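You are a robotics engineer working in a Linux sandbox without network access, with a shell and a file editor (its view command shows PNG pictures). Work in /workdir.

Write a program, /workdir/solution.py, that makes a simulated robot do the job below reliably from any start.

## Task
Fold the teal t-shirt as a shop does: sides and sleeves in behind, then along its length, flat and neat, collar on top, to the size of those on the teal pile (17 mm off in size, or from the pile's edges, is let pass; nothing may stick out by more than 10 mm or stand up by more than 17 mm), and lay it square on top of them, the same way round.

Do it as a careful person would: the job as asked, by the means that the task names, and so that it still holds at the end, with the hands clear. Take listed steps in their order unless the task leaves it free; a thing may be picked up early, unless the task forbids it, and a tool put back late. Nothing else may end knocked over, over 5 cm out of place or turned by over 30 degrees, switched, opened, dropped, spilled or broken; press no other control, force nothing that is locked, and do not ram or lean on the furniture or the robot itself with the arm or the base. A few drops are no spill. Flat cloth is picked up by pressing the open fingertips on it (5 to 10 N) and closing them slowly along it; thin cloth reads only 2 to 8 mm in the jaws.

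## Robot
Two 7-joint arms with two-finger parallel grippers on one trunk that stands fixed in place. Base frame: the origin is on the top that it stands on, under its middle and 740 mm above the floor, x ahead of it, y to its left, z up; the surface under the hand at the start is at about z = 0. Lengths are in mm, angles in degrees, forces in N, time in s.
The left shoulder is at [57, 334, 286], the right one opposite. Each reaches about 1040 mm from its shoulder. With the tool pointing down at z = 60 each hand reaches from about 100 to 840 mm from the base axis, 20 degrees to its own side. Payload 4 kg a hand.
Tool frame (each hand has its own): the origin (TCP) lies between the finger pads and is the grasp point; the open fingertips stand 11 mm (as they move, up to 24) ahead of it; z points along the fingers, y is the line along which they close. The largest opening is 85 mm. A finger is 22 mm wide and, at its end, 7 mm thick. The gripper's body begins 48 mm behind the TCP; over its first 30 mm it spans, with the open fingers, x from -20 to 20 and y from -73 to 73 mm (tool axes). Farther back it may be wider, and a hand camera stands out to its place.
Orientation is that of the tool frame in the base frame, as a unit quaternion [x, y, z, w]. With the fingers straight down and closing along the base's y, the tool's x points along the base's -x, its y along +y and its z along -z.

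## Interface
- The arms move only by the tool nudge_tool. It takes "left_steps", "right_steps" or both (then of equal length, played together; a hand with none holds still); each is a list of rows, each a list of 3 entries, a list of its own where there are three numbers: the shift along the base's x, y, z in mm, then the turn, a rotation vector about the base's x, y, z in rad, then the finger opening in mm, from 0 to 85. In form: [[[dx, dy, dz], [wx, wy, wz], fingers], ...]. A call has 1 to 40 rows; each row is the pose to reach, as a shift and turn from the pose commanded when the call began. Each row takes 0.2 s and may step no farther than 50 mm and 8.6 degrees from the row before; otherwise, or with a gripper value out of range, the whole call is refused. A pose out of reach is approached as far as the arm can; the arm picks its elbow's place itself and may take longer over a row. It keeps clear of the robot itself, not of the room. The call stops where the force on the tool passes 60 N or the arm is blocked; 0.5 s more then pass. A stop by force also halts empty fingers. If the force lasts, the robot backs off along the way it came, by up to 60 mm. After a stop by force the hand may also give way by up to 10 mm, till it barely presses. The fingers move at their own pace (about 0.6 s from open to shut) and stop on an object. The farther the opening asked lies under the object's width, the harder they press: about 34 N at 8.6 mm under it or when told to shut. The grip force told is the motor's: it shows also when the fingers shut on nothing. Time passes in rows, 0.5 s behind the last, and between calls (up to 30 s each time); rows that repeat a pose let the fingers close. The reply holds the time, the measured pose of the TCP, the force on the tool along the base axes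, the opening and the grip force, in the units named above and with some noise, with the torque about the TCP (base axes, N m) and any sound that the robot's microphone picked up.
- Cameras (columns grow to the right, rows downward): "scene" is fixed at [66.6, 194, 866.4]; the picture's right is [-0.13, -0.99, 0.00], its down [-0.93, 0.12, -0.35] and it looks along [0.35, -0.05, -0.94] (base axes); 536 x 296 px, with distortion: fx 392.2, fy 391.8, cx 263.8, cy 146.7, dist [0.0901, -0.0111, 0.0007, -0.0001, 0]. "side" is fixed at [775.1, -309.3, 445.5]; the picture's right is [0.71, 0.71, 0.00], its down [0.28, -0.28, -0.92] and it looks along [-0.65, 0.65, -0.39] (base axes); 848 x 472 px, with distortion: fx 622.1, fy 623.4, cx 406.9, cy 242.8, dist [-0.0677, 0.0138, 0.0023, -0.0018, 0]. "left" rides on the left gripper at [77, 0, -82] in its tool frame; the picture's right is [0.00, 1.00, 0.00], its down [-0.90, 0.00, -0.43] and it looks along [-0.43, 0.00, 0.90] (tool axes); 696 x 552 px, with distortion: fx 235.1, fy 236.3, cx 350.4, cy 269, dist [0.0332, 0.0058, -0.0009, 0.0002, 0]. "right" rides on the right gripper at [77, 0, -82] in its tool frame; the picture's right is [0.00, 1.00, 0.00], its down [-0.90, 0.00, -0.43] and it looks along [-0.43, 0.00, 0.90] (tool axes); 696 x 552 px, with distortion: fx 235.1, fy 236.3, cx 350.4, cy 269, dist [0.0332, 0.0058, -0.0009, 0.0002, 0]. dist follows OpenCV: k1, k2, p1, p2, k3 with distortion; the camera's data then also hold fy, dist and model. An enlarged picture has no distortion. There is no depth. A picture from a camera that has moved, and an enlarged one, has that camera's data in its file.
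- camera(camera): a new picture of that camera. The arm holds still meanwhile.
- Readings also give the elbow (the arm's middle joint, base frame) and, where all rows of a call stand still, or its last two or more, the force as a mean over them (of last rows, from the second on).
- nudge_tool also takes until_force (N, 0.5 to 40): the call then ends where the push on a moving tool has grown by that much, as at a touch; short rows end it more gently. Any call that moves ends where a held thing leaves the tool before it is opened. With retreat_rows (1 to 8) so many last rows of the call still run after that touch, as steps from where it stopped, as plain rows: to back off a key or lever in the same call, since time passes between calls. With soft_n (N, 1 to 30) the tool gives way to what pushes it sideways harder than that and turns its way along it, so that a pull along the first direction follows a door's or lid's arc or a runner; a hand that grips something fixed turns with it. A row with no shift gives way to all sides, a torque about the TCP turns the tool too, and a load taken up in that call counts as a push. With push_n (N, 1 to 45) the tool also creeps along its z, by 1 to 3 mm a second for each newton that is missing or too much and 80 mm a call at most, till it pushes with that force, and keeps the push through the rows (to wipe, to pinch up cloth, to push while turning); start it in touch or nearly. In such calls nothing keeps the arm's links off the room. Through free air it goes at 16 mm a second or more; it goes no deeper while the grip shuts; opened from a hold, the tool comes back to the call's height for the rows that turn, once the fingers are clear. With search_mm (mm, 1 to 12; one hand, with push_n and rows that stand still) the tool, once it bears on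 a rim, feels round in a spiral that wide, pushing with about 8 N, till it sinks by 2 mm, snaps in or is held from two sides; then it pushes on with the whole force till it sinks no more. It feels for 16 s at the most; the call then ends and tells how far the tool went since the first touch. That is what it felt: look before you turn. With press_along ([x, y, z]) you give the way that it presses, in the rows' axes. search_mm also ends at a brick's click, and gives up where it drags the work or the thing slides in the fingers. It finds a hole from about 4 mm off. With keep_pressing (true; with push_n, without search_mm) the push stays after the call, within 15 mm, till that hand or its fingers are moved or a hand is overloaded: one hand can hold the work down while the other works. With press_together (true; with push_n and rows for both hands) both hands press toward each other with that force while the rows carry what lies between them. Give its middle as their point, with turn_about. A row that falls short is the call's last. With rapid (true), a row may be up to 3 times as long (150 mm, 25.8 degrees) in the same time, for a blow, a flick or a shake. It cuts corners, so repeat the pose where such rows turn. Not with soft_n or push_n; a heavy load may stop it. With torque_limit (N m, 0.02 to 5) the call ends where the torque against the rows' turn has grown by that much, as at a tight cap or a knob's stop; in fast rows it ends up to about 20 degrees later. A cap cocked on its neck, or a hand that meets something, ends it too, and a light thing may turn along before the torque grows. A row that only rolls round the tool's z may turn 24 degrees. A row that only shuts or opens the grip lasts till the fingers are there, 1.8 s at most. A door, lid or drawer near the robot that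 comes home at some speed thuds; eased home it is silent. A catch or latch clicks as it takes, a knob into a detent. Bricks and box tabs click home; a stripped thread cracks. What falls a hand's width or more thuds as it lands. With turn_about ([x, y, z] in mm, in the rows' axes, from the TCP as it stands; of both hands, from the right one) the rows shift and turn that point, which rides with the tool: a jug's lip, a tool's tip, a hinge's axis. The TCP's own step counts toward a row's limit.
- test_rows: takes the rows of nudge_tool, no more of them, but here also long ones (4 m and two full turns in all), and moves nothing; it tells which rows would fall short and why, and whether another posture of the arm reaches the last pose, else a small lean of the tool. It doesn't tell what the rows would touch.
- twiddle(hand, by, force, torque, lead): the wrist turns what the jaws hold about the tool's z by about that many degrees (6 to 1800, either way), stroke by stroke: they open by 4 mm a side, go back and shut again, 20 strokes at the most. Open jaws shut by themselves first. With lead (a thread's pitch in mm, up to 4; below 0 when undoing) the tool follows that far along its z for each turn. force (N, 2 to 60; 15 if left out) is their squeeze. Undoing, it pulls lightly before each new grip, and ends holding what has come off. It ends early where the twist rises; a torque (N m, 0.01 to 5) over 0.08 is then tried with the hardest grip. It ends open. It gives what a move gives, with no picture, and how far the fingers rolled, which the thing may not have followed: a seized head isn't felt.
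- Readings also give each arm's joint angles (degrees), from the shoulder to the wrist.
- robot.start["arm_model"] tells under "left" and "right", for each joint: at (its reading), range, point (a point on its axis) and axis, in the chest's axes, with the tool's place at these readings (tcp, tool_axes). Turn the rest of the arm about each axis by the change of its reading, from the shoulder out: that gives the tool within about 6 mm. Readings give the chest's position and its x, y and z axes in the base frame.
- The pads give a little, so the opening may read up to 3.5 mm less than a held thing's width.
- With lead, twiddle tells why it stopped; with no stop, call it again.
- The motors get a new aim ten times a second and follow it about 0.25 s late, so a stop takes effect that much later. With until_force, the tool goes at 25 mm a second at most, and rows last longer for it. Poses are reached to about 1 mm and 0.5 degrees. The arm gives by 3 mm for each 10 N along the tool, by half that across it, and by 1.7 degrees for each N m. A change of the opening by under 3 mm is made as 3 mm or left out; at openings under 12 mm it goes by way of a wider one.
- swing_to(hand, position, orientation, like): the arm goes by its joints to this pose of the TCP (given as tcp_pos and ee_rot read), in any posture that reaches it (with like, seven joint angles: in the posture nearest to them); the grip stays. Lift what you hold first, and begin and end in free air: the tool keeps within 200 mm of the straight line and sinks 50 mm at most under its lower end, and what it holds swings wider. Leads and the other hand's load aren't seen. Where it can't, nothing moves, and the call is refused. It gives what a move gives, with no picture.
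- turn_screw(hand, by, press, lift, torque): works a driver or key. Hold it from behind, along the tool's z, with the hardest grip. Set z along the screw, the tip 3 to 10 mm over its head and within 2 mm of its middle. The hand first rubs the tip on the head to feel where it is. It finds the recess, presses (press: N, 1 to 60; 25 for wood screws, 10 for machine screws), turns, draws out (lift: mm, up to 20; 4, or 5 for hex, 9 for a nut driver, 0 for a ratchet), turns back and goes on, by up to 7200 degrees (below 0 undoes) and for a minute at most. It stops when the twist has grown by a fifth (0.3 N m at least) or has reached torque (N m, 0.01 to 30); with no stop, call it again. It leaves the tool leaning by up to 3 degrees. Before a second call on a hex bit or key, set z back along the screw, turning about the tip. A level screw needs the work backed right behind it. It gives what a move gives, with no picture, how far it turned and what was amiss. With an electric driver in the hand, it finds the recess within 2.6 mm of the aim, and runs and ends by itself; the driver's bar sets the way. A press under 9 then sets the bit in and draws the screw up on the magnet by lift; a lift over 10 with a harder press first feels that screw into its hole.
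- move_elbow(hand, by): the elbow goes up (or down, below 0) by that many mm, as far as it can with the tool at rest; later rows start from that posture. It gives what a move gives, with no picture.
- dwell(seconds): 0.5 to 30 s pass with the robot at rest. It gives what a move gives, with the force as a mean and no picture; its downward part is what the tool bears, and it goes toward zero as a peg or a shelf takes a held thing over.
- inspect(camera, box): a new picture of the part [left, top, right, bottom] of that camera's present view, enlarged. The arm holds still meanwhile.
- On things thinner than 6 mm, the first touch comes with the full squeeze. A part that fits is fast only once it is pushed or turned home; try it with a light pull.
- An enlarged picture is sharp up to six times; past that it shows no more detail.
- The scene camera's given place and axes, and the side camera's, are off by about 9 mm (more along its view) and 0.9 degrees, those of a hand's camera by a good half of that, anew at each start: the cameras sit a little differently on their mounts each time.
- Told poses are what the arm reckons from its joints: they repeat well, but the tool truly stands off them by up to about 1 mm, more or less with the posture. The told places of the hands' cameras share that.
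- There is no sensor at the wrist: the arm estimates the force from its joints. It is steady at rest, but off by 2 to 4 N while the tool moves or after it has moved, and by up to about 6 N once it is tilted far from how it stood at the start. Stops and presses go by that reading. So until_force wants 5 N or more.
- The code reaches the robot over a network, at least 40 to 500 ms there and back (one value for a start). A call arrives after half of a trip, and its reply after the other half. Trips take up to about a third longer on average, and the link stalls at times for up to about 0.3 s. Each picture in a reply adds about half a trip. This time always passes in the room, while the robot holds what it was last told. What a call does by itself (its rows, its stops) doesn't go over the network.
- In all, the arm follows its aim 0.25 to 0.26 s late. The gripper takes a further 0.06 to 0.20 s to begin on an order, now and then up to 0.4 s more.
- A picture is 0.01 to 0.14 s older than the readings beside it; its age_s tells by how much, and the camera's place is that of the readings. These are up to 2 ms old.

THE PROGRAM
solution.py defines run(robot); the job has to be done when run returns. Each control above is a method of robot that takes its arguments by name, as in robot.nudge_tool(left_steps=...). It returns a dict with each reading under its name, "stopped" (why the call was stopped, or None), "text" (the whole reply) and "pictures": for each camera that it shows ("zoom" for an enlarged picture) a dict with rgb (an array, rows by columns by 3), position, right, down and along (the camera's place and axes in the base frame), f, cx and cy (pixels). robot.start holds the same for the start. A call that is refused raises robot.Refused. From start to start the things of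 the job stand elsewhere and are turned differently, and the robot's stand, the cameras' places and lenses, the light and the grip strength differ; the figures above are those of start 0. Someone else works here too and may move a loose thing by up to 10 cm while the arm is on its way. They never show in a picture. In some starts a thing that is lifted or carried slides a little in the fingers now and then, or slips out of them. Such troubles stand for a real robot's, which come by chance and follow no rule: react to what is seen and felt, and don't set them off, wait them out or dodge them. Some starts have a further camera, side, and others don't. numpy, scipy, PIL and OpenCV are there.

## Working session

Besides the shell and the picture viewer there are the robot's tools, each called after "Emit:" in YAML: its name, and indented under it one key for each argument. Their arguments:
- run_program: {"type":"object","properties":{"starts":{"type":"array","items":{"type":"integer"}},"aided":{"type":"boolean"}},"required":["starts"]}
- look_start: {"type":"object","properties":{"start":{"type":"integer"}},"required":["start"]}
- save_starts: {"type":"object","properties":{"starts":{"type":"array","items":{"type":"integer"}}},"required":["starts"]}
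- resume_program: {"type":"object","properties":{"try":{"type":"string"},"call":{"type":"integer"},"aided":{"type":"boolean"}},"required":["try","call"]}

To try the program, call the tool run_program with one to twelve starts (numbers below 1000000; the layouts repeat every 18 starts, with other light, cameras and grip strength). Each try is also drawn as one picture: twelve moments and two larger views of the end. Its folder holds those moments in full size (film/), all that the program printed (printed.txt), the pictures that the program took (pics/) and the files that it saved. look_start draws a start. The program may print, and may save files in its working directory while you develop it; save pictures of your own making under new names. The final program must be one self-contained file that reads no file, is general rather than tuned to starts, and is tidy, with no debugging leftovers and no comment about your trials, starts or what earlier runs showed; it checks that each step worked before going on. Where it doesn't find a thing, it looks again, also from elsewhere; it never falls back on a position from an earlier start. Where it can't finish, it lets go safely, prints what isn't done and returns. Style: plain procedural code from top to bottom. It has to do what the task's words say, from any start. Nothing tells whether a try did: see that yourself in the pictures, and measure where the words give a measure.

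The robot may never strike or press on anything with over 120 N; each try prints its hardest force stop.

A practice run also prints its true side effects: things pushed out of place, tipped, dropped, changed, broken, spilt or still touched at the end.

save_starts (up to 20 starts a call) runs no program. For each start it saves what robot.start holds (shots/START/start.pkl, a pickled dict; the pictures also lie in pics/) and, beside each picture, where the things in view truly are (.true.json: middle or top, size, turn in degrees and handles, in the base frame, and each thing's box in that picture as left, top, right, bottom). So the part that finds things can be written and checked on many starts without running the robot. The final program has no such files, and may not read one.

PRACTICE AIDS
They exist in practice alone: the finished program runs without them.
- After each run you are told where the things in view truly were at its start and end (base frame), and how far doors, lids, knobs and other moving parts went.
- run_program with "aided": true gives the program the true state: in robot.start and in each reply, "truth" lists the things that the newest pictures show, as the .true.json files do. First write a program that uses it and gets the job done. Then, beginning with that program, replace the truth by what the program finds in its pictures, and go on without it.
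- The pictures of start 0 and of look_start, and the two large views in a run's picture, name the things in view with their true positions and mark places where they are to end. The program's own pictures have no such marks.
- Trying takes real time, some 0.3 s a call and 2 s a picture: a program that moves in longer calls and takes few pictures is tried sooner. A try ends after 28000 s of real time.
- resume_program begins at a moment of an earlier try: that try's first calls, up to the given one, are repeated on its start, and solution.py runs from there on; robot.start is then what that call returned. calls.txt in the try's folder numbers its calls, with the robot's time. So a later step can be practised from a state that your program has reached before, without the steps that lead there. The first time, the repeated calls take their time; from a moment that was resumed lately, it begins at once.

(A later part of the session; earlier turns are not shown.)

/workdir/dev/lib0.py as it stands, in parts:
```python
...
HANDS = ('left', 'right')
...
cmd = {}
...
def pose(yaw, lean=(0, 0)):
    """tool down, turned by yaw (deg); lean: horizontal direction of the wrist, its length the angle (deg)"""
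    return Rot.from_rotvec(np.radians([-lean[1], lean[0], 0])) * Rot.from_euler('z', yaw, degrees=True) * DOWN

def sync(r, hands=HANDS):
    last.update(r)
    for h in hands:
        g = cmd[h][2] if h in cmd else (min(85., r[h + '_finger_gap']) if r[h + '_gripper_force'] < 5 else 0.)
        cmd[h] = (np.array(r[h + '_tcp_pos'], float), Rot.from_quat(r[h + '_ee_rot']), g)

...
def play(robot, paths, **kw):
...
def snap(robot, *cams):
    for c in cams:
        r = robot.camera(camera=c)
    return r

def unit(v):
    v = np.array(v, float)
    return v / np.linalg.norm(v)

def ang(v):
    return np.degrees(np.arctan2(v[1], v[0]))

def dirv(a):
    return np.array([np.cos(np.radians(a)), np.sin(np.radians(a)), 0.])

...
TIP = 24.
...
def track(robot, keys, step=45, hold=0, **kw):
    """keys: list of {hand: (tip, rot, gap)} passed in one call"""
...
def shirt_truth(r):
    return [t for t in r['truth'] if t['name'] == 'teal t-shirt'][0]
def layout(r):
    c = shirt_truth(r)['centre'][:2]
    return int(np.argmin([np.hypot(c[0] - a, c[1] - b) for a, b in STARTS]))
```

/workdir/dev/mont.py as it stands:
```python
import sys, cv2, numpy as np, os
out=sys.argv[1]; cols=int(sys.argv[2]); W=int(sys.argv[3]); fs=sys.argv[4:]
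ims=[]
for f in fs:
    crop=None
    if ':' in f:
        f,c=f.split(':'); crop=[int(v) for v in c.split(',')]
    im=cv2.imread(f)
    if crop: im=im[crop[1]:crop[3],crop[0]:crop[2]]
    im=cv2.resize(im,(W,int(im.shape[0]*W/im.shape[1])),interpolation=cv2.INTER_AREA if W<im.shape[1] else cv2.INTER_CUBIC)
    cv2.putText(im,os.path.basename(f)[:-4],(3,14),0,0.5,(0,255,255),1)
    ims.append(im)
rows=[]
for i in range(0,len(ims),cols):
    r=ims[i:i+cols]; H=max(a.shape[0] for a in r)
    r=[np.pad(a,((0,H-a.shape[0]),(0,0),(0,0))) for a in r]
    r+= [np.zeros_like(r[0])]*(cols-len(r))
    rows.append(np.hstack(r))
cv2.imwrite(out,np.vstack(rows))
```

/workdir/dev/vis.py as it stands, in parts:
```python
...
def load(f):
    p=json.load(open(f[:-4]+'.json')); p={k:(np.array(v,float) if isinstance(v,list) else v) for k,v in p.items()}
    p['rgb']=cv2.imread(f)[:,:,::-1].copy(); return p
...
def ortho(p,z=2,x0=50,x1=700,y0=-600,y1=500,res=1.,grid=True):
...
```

Emit:
run_program:
  starts: [0,7,9,13]
  aided: true

```text
start 0: the program ran to its end; ended at 18 s after 14 calls; force stops 0; side effects: none; picture: runs/003_start0/film.png
truly, at the start (base frame, mm): teal t-shirt middle [371.0, 119.0, 2.0], its own corners (two of the hem, then the upper outer ends) [[597.0, -55.0, 2.0], [608.0, 278.0, 2.0], [264.0, 375.0, 3.0], [248.0, -129.0, 3.0]], the middle of its top edge [168.0, 126.0, 2.0], 100% lying open; folded teal t-shirt middle [419.0, -300.0, 31.0], turned 110.0 degrees; folded teal t-shirt middle [406.0, -299.0, 10.0], turned 107.0 degrees
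truly, at the end (base frame, mm): teal t-shirt middle [410.0, 74.0, 7.0], its own corners (two of the hem, then the upper outer ends) [[262.0, -93.0, 14.0], [260.0, 228.0, 14.0], [491.0, 275.0, 1.0], [464.0, -98.0, 1.0]], the middle of its top edge [597.0, 79.0, 4.0], 82% lying open; folded teal t-shirt middle [419.0, -300.0, 31.0], turned 110.0 degrees; folded teal t-shirt middle [406.0, -299.0, 10.0], turned 107.0 degrees
wall 1798167484.9671488
{'inset': 20, 'gap': 30, 'push': 1, 'hang': 600, 'drag': 0, 'tilt': 30}
t=3.7 | l [587.2, 246.7, 25.8] F[-2.1, 0.5, 2.8] gap 30.0/0 | r [578.7, -22.5, 26.4] F[0.9, 0.8, 4.1] gap 30.0/0 
13.491172790527344
t=5.5 | l [587.9, 246.7, 26.4] F[-0.3, 0.3, 6.6] gap 3.6/34 | r [579.8, -21.9, 26.6] F[-1.2, 0.1, 7.7] gap 3.6/33 
49.61909341812134
t=8.6 | l [586.4, 224.9, 482.1] F[-0.3, 1.2, -3.1] gap 3.6/34 | r [586.5, -45.6, 481.1] F[-1.5, 0.4, -2.4] gap 3.6/34 
167.97348618507385
t=13.4 | l [239.2, 198.7, 95.1] F[-1.2, 0.0, -1.1] gap 3.2/34 | r [235.1, -72.5, 91.7] F[0.5, 1.0, 0.2] gap 3.2/34 
343.00301146507263
t=17.6 | l [359.2, 263.5, 417.5] F[-1.9, 1.4, 0.1] gap 85.2/0 | r [355.0, -138.2, 413.6] F[-0.4, 0.8, 1.0] gap 84.8/0 
375.42120265960693
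{'name': 'teal t-shirt', 'centre': [410.0, 74.0, 7.0], 'corners': [[227.0, -96.0, 4.0], [557.0, -62.0, 9.0], [507.0, 291.0, 14.0], [226.0, 234.0, 7.0]], 'top_z': 32.0, 'own_corners': [[262.0, -93.0, 14.0], [260.0, 228.0, 14.0], [491.0, 275.0, 1.0], [464.0, -98.0, 1.0]], 'lies_open': 0.82, 'neck': [597.0, 79.0, 4.0]}
wall 1798167868.596939

start 7: the program ran to its end; ended at 27 s after 14 calls; force stops 0; side effects: none; picture: runs/003_start7/film.png
truly, at the start (base frame, mm): teal t-shirt middle [352.0, 103.0, 2.0], its own corners (two of the hem, then the upper outer ends) [[584.0, -63.0, 2.0], [583.0, 270.0, 2.0], [236.0, 354.0, 3.0], [238.0, -150.0, 3.0]], the middle of its top edge [149.0, 102.0, 2.0], 100% lying open; folded teal t-shirt middle [321.0, -362.0, 31.0], turned 61.0 degrees; folded teal t-shirt middle [318.0, -355.0, 10.0], turned 58.0 degrees
truly, at the end (base frame, mm): teal t-shirt middle [416.0, 65.0, 4.0], its own corners (two of the hem, then the upper outer ends) [[193.0, -96.0, 18.0], [189.0, 213.0, 14.0], [528.0, 310.0, 4.0], [537.0, -152.0, 10.0]], the middle of its top edge [619.0, 64.0, 2.0], 97% lying open; folded teal t-shirt middle [321.0, -362.0, 31.0], turned 61.0 degrees; folded teal t-shirt middle [318.0, -355.0, 10.0], turned 58.0 degrees
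wall 1798167484.224112
{'inset': 8, 'gap': 40, 'push': 1, 'hang': 650, 'drag': 50, 'tilt': 45}
t=3.6 | l [574.8, 238.2, 24.4] F[-0.4, 1.0, 1.7] gap 40.9/0 | r [576.4, -31.1, 24.9] F[-0.4, 0.0, 1.3] gap 40.3/0 
12.9473557472229
t=10.2 | l [575.8, 238.1, 25.9] F[-0.4, -0.6, 7.2] gap 2.3/29 | r [576.2, -29.7, 26.0] F[-1.5, -1.3, 6.9] gap 4.1/5 
112.58057069778442
t=14.2 | l [632.3, 225.3, 479.0] F[-0.1, -1.8, -1.3] gap 2.3/29 | r [632.9, -46.7, 476.5] F[1.6, -3.0, -0.5] gap 3.5/3 
172.60367608070374
t=21.1 | l [239.9, 195.3, 69.5] F[-0.7, -1.4, -1.3] gap 2.3/29 | r [215.2, -76.7, 43.9] F[1.2, -1.6, -0.9] gap 3.5/3 
275.84504222869873
t=25.6 | l [359.9, 261.8, 392.1] F[-1.0, -2.1, -1.1] gap 85.3/0 | r [334.6, -141.3, 365.9] F[-0.9, -1.3, -0.6] gap 84.7/0 
327.4974400997162
{'name': 'teal t-shirt', 'centre': [416.0, 65.0, 4.0], 'corners': [[193.0, -96.0, 18.0], [532.0, -162.0, 15.0], [528.0, 310.0, 4.0], [186.0, 213.0, 4.0]], 'top_z': 24.0, 'own_corners': [[193.0, -96.0, 18.0], [189.0, 213.0, 14.0], [528.0, 310.0, 4.0], [537.0, -152.0, 10.0]], 'lies_open': 0.97, 'neck': [619.0, 64.0, 2.0]}
wall 1798167820.6743307

start 9: the program ran to its end; ended at 20 s after 14 calls; force stops 0; side effects: none; picture: runs/003_start9/film.png
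truly, at the start (base frame, mm): teal t-shirt middle [299.0, 94.0, 2.0], its own corners (two of the hem, then the upper outer ends) [[538.0, -62.0, 2.0], [522.0, 271.0, 2.0], [173.0, 340.0, 3.0], [196.0, -164.0, 3.0]], the middle of its top edge [96.0, 84.0, 2.0], 100% lying open; folded teal t-shirt middle [338.0, -391.0, 31.0], turned 95.0 degrees; folded teal t-shirt middle [325.0, -388.0, 10.0], turned 93.0 degrees
truly, at the end (base frame, mm): teal t-shirt middle [421.0, 65.0, 4.0], its own corners (two of the hem, then the upper outer ends) [[241.0, -100.0, 15.0], [234.0, 219.0, 17.0], [535.0, 309.0, 6.0], [511.0, -136.0, 1.0]], the middle of its top edge [621.0, 66.0, 2.0], 95% lying open; folded teal t-shirt middle [338.0, -391.0, 31.0], turned 95.0 degrees; folded teal t-shirt middle [325.0, -388.0, 10.0], turned 93.0 degrees
wall 1798167488.438728
{'inset': 20, 'gap': 30, 'push': 0, 'hang': 690, 'drag': 90, 'tilt': 45}
t=3.7 | l [503.4, 238.0, 26.7] F[-2.9, -1.3, 8.7] gap 30.0/0 | r [516.8, -30.7, 26.3] F[1.9, 0.4, 3.3] gap 30.0/0 
14.343527555465698
t=7.2 | l [505.2, 238.0, 27.4] F[-0.2, -1.3, 7.4] gap 3.6/39 | r [517.7, -30.5, 26.7] F[2.5, 0.1, 5.9] gap 3.6/36 
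69.86408686637878
t=10.5 | l [673.2, 224.9, 481.5] F[-1.0, -4.3, -0.8] gap 3.3/39 | r [674.0, -45.1, 481.3] F[0.4, -2.0, -2.0] gap 3.6/35 
175.36734080314636
t=16.1 | l [241.7, 195.5, 54.9] F[-2.7, -0.5, 2.0] gap 3.3/39 | r [235.5, -75.1, 49.4] F[0.1, -0.9, 1.6] gap 3.3/35 
381.15601325035095
t=19.9 | l [361.3, 260.6, 376.9] F[-1.0, 0.0, 1.0] gap 85.2/0 | r [354.4, -140.1, 371.1] F[1.5, 0.5, 0.3] gap 85.2/0 
420.50561237335205
{'name': 'teal t-shirt', 'centre': [421.0, 65.0, 4.0], 'corners': [[220.0, -104.0, 12.0], [522.0, -158.0, 11.0], [535.0, 309.0, 6.0], [214.0, 226.0, 11.0]], 'top_z': 28.0, 'own_corners': [[241.0, -100.0, 15.0], [234.0, 219.0, 17.0], [535.0, 309.0, 6.0], [511.0, -136.0, 1.0]], 'lies_open': 0.95, 'neck': [621.0, 66.0, 2.0]}
wall 1798167915.9966376

start 13: the program ran to its end; ended at 31 s after 14 calls; force stops 0; side effects: none; picture: runs/003_start13/film.png
truly, at the start (base frame, mm): teal t-shirt middle [361.0, 96.0, 2.0], its own corners (two of the hem, then the upper outer ends) [[607.0, -47.0, 2.0], [576.0, 284.0, 2.0], [223.0, 336.0, 3.0], [271.0, -166.0, 3.0]], the middle of its top edge [159.0, 77.0, 2.0], 100% lying open; folded teal t-shirt middle [328.0, -420.0, 31.0], turned 91.0 degrees; folded teal t-shirt middle [317.0, -412.0, 10.0], turned 89.0 degrees
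truly, at the end (base frame, mm): teal t-shirt middle [419.0, 76.0, 6.0], its own corners (two of the hem, then the upper outer ends) [[241.0, -101.0, 18.0], [253.0, 216.0, 15.0], [524.0, 306.0, 1.0], [514.0, -121.0, 7.0]], the middle of its top edge [615.0, 91.0, 2.0], 85% lying open
wall 1798167484.6540473
{'inset': 8, 'gap': 40, 'push': 0, 'hang': 600, 'drag': 0, 'tilt': 45}
t=3.9 | l [570.8, 252.6, 24.9] F[-0.6, 0.0, 2.4] gap 40.3/0 | r [596.5, -16.4, 25.0] F[1.6, -0.9, 2.2] gap 40.3/0 
12.825536012649536
t=12.0 | l [570.9, 251.9, 26.4] F[-1.3, -0.8, 5.7] gap 2.9/15 | r [596.6, -15.9, 26.3] F[1.2, -0.2, 3.1] gap 3.9/7 
138.1108763217926
t=16.1 | l [582.8, 225.3, 482.5] F[-1.3, -1.4, 0.1] gap 2.9/14 | r [583.0, -44.9, 482.9] F[0.8, -0.4, 1.5] gap 3.1/5 
215.24011158943176
t=22.4 | l [243.1, 199.1, 102.9] F[0.3, -0.5, -1.6] gap 2.3/15 | r [235.7, -71.7, 95.5] F[2.5, 0.4, 1.1] gap 3.1/5 
311.7644588947296
t=27.8 | l [363.0, 263.8, 424.9] F[0.0, -0.2, -0.9] gap 85.3/0 | r [356.1, -136.5, 418.1] F[0.8, -1.1, 1.0] gap 85.3/0 
355.8090395927429
{'name': 'teal t-shirt', 'centre': [419.0, 76.0, 6.0], 'corners': [[226.0, -95.0, 23.0], [514.0, -121.0, 7.0], [514.0, 314.0, 2.0], [223.0, 222.0, 12.0]], 'top_z': 31.0, 'own_corners': [[241.0, -101.0, 18.0], [253.0, 216.0, 15.0], [524.0, 306.0, 1.0], [514.0, -121.0, 7.0]], 'lies_open': 0.85, 'neck': [615.0, 91.0, 2.0]}
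wall 1798167853.0464144
```

```bash
cd /workdir; ls runs/003_start7/pics | grep png | tr '\n' ' '; L=""; for s in 0 7 9 13; do P=runs/003_start$s/pics; L="$L $(ls $P/*_side.png | sed -n '2,4p') $(ls $P/*_right.png | tail -1)"; done; python3 dev/mont.py dev/m.png 4 470 $L
```

```text
000_left.png 000_right.png 000_scene.png 000_side.png 004_left.png 006_side.png 007_scene.png 010_side.png 011_left.png 013_side.png 014_left.png 016_right.png 017_scene.png 
```

View /workdir/dev/m.png

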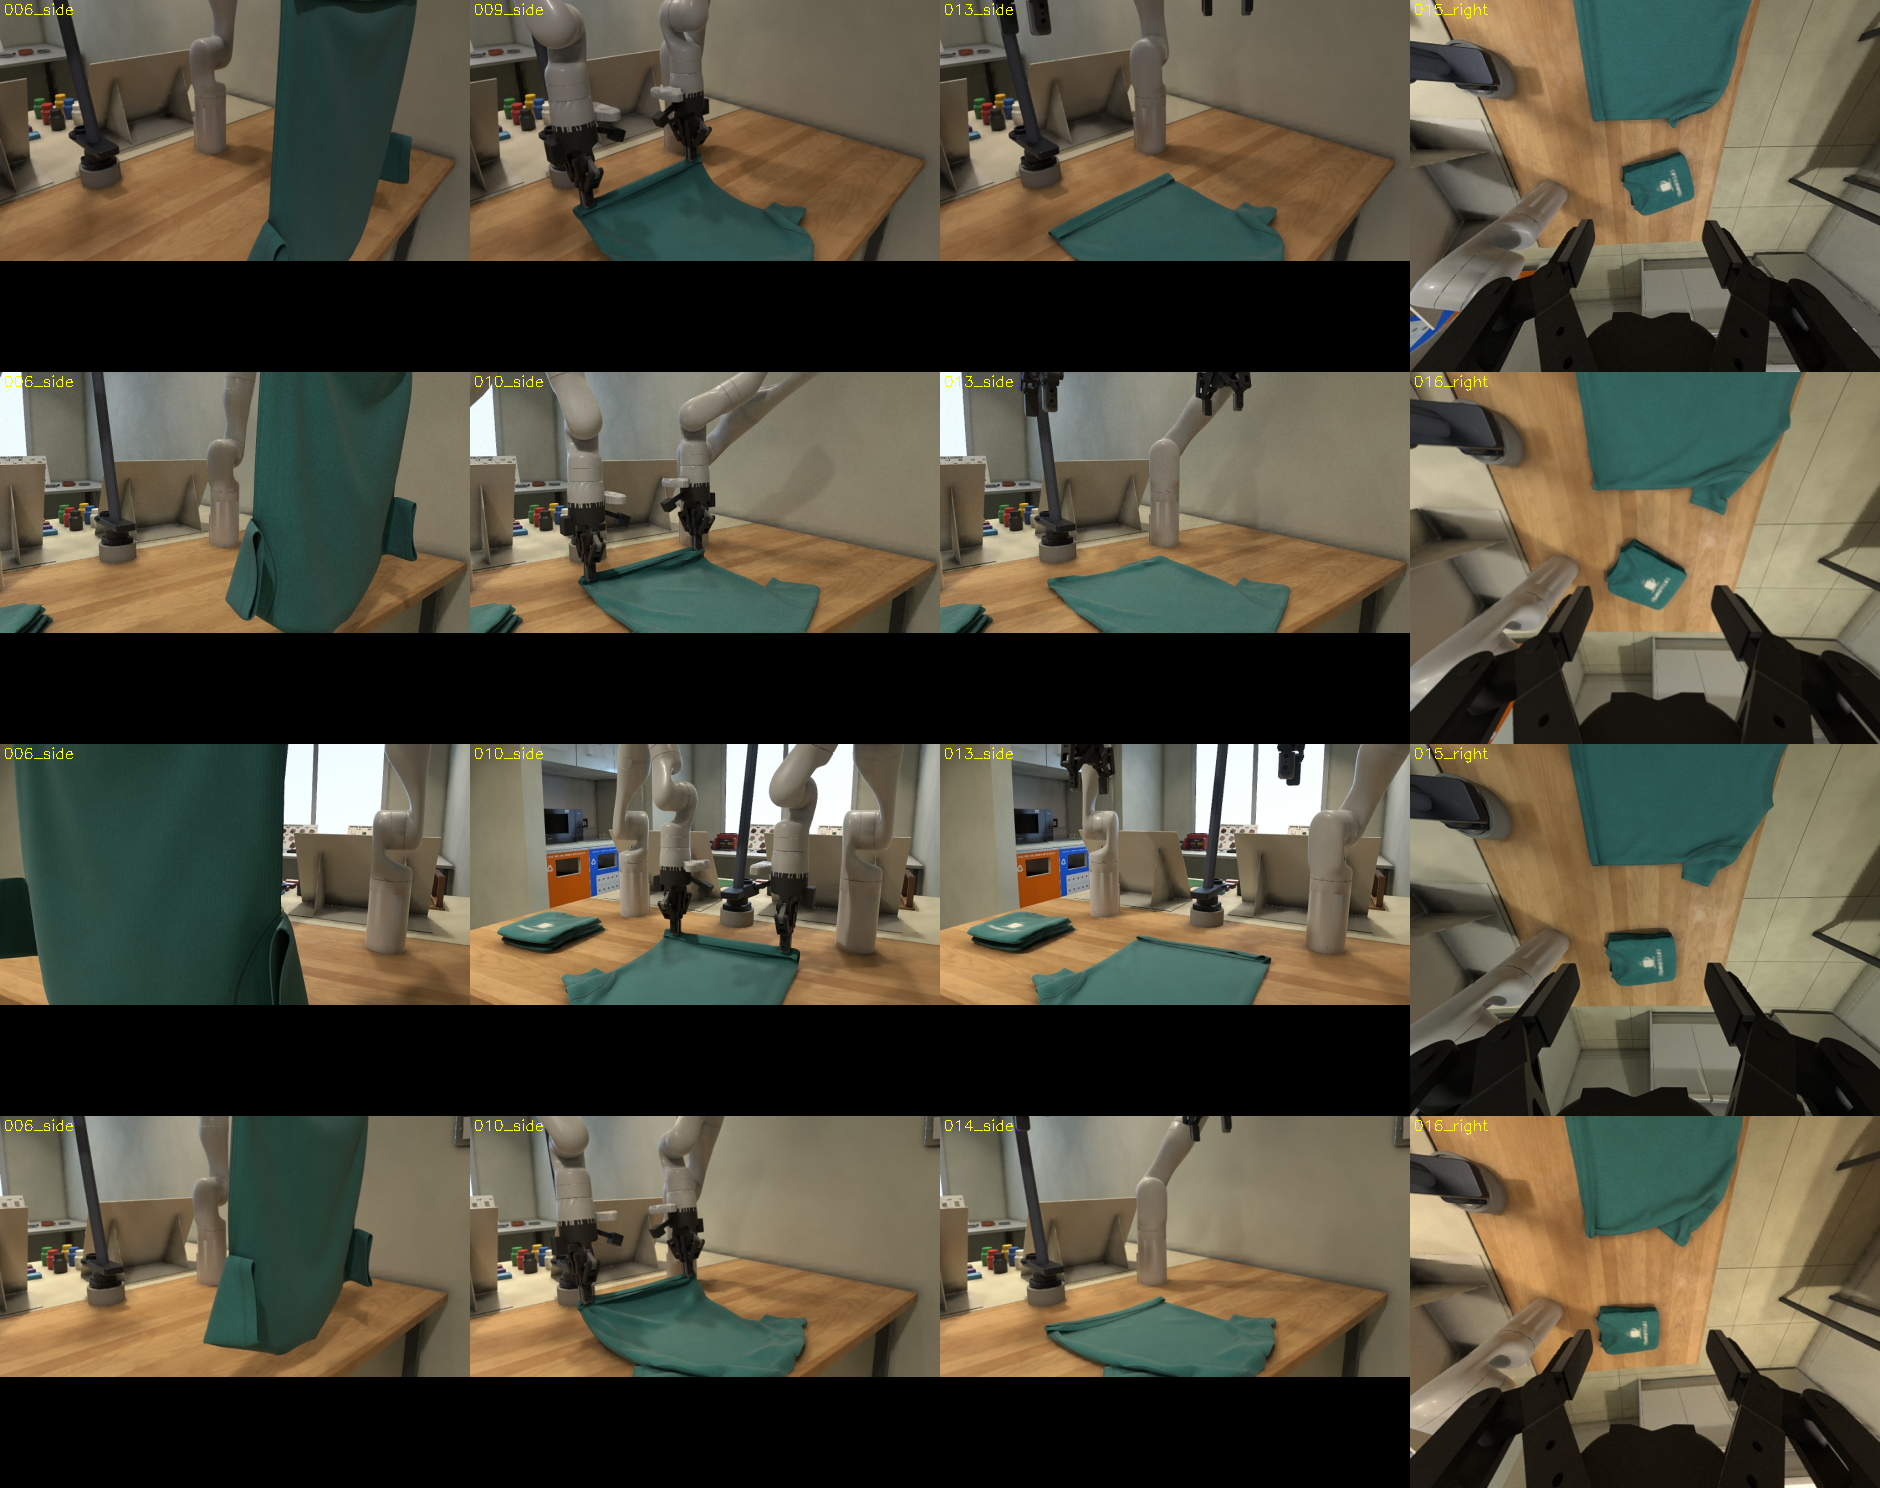

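```bash
cd /workdir; cat > dev/orth.py <<'E'
import sys; sys.path.insert(0,'dev')
from vis import *
import os
# usage: out cols res x0,x1,y0,y1 files
out=sys.argv[1]; cols=int(sys.argv[2]); res=float(sys.argv[3]); b=[float(v) for v in sys.argv[4].split(',')]
z=b[4] if len(b)>4 else 4
ims=[]
for f in sys.argv[5:]:
    a=ortho(load(f),z,b[0],b[1],b[2],b[3],res); cv2.putText(a,f.split('/')[1]+' '+os.path.basename(f)[:-4],(30,25),0,0.5,(0,255,255),1); ims.append(a)
while len(ims)%cols: ims.append(np.zeros_like(ims[0]))
cv2.imwrite(out,np.vstack([np.hstack(ims[i:i+cols]) for i in range(0,len(ims),cols)]))
E
L=""; for s in 0 7 9 13; do P=runs/003_start$s/pics; L="$L $(ls $P/*_left.png | tail -1)"; done; python3 dev/orth.py dev/m.png 2 0.85 150,680,-220,380 $L; tail -5 runs/003_start0/calls.txt
```

```text
10 17.6 s nudge_tool
11 17.7 s camera
12 17.8 s camera
13 17.9 s camera
14 18.1 s camera
```

View /workdir/dev/m.png

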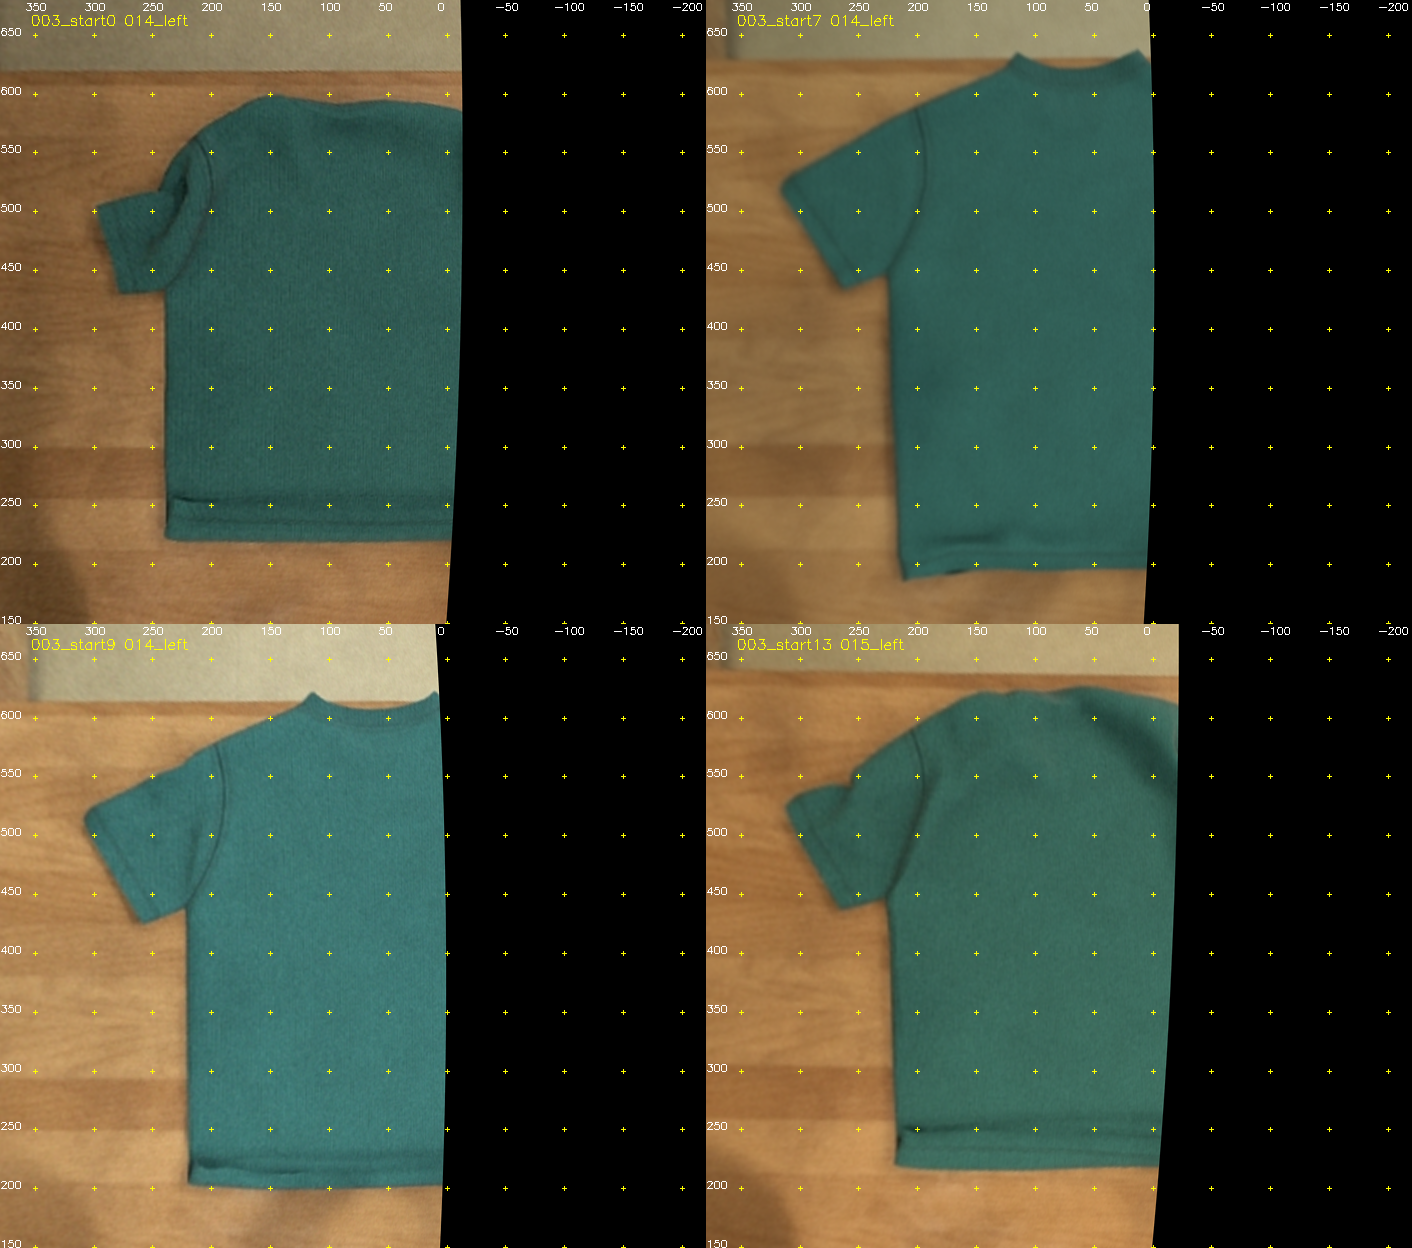

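```bash
cd /workdir; cat >> dev/lib0.py <<'E'

def tip_of(h):
    return cmd[h][0] + TIP * cmd[h][1].apply([0, 0, 1])
def off(r):
    return {h: np.round(np.array(r[h + '_tcp_pos']) - cmd[h][0]).tolist() for h in HANDS}
E
cat > dev/e3.py <<'E'
def run(robot):
    sync(robot.start)
    t0=time.time(); print('wall',t0)
    k=layout(robot.start)
    V=dict(gap=30,taut=4,tilt=35,extra=25,top=180,g3=40,lt=25,rt=10,path=0,step=30)
    V.update({0:{},7:dict(taut=10,path=1),9:dict(gap=40,g3=50,taut=8),13:dict(tilt=15,taut=0,lt=30,rt=20),
       11:dict(top=195,path=1,step=48,taut=6),16:dict(gap=22,g3=32,taut=6)}[k])
    print(V)
    T=shirt_truth(robot.start); c=np.array(T['own_corners']); c[:,2]=0
    hem=(c[0]+c[1])/2; v=unit(c[1]-c[0]); u=np.cross(v,Z); a=ang(u)
    pile=[t for t in robot.start['truth'] if t['name'].startswith('folded')]
    pile=max(pile,key=lambda t:t['centre'][2])
    HALF=99
    def look():
        r=track(robot,[dict(left=([430,hem[1],370],pose(180),V['gap']),right=([330,-280,250],pose(-180),V['gap']))])
        r=snap(robot,'left','side','scene'); print(shirt_truth(r), time.time()-t0)
    track(robot,[dict(left=([450,250,250],pose(90),V['gap']),right=([330,-150,200],pose(-90),V['gap']))])
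    for side in (-1,1):
        out=side*v
        def key(s,z,tilt,gap,taut=0,**kw):
            base=hem+out*(HALF+s)+z*Z
            return dict(left=(base-u*(20-taut/2),pose(180+a,tilt*out[:2]),gap),right=(base-u*(402+taut/2),pose(180+a,tilt*out[:2]),gap),**kw)
        g=V['gap']; t=V['taut']; tl=V['tilt']
        r=track(robot,[key(0,60,0,g),key(0,8,0,g),key(0,0.5,0,g,n=2)]); print(off(r))
        play(robot,{h:[(cmd[h][0],cmd[h][1],gg) for gg in [g,15,0]] for h in HANDS},push_n=7)
        print(time.time()-t0)
        r=track(robot,[key(0,15,0,0),key(-70,120,0,0,t),key(-165,V['top'],0,0,t)],hold=1); print(off(r))
        snap(robot,'left','side','scene')
        e=V['extra'] if side<0 else 8
        if V['path']==0:
            P=[(-165,155,0),(-110,125,.4),(-45,65,.8),(e-25,35,1),(e,10,1)]
        else:
            P=[(-150,150,0),(-110,135,.4),(-85,72,.8),(-35,55,1),(e,10,1)]
        r=track(robot,[key(s,z,tl*f,0,t) for s,z,f in P[:3]],step=V['step']); print(off(r))
        snap(robot,'left','side')
        r=track(robot,[key(s,z,tl*f,0,t) for s,z,f in P[3:]],step=V['step']); print(off(r))
        snap(robot,'left')
        track(robot,[key(e,14,tl,22,t),key(e+25,45,tl,22,t,n=2),key(e+25,120,0,g,t)])
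        hem=hem+out*(e-8)
        look()
    # length fold onto the pile
    S={'left':1,'right':-1}; LT={'left':V['lt'],'right':V['rt']}
    def key(mid,a,z,tilt,gap,half=66,**kw):
        u=dirv(a); v=dirv(a+90)
        return dict({h:(mid+S[h]*(half-10*np.sin(np.radians(LT[h]))**0)*v+(z+11*np.sin(np.radians(LT[h])))*Z,Rot.from_rotvec(np.radians(tilt)*v)*pose(a+90,S[h]*LT[h]*v[:2]),gap) for h in HANDS},**kw)
    mid=hem-u*210; g=V['g3']
    r=track(robot,[key(mid,a,150,0,g,half=130),key(mid,a,50,0,g,72),key(mid,a,12,0,g,72),key(mid,a,3,0,g,72,n=2)]); print(off(r))
    snap(robot,'side')
    play(robot,{h:[(cmd[h][0],cmd[h][1],gg) for gg in [g,20,0]] for h in HANDS},push_n=8,press_along=[0,0,-1])
    snap(robot,'side','left')
    r=track(robot,[key(mid,a,20,0,0,72),key(mid,a,130,0,0,73)],step=35); print(off(r))
    snap(robot,'side')
    r=track(robot,[key(mid,a,290,0,0,73)],step=35,hold=1); print(off(r))
    snap(robot,'side','left','right','scene')
    b=pile['yaw']-90; pu=dirv(b); far=np.array(pile['centre'])*[1,1,0]+pu*114
    r=track(robot,[key(far-pu*270,b,290,0,0,73),key(far-pu*270,b,240,0,0,73)],step=35); print(off(r))
    snap(robot,'side','scene')
    r=track(robot,[key(far-pu*170,b,215,0,0,73),key(far-pu*80,b,150,10,0,73),key(far-pu*5,b,62,20,0,73)],step=30); print(off(r))
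    snap(robot,'side','left','right','scene')
    r=track(robot,[key(far-pu*5,b,64,20,28,73),key(far+pu*10,b,100,20,28,73,n=2),key(far-pu*40,b,200,0,28,110)]); print(off(r))
    track(robot,[dict(left=([430,100,300],pose(90),85),right=(far-pu*114+[0,60,330],pose(90),85))])
    r=snap(robot,'side','left','right','scene')
    print(r['truth']); print('wall',time.time(), time.time()-t0)
E
cat dev/lib0.py dev/e3.py > solution.py
```

```text
(no output)
```

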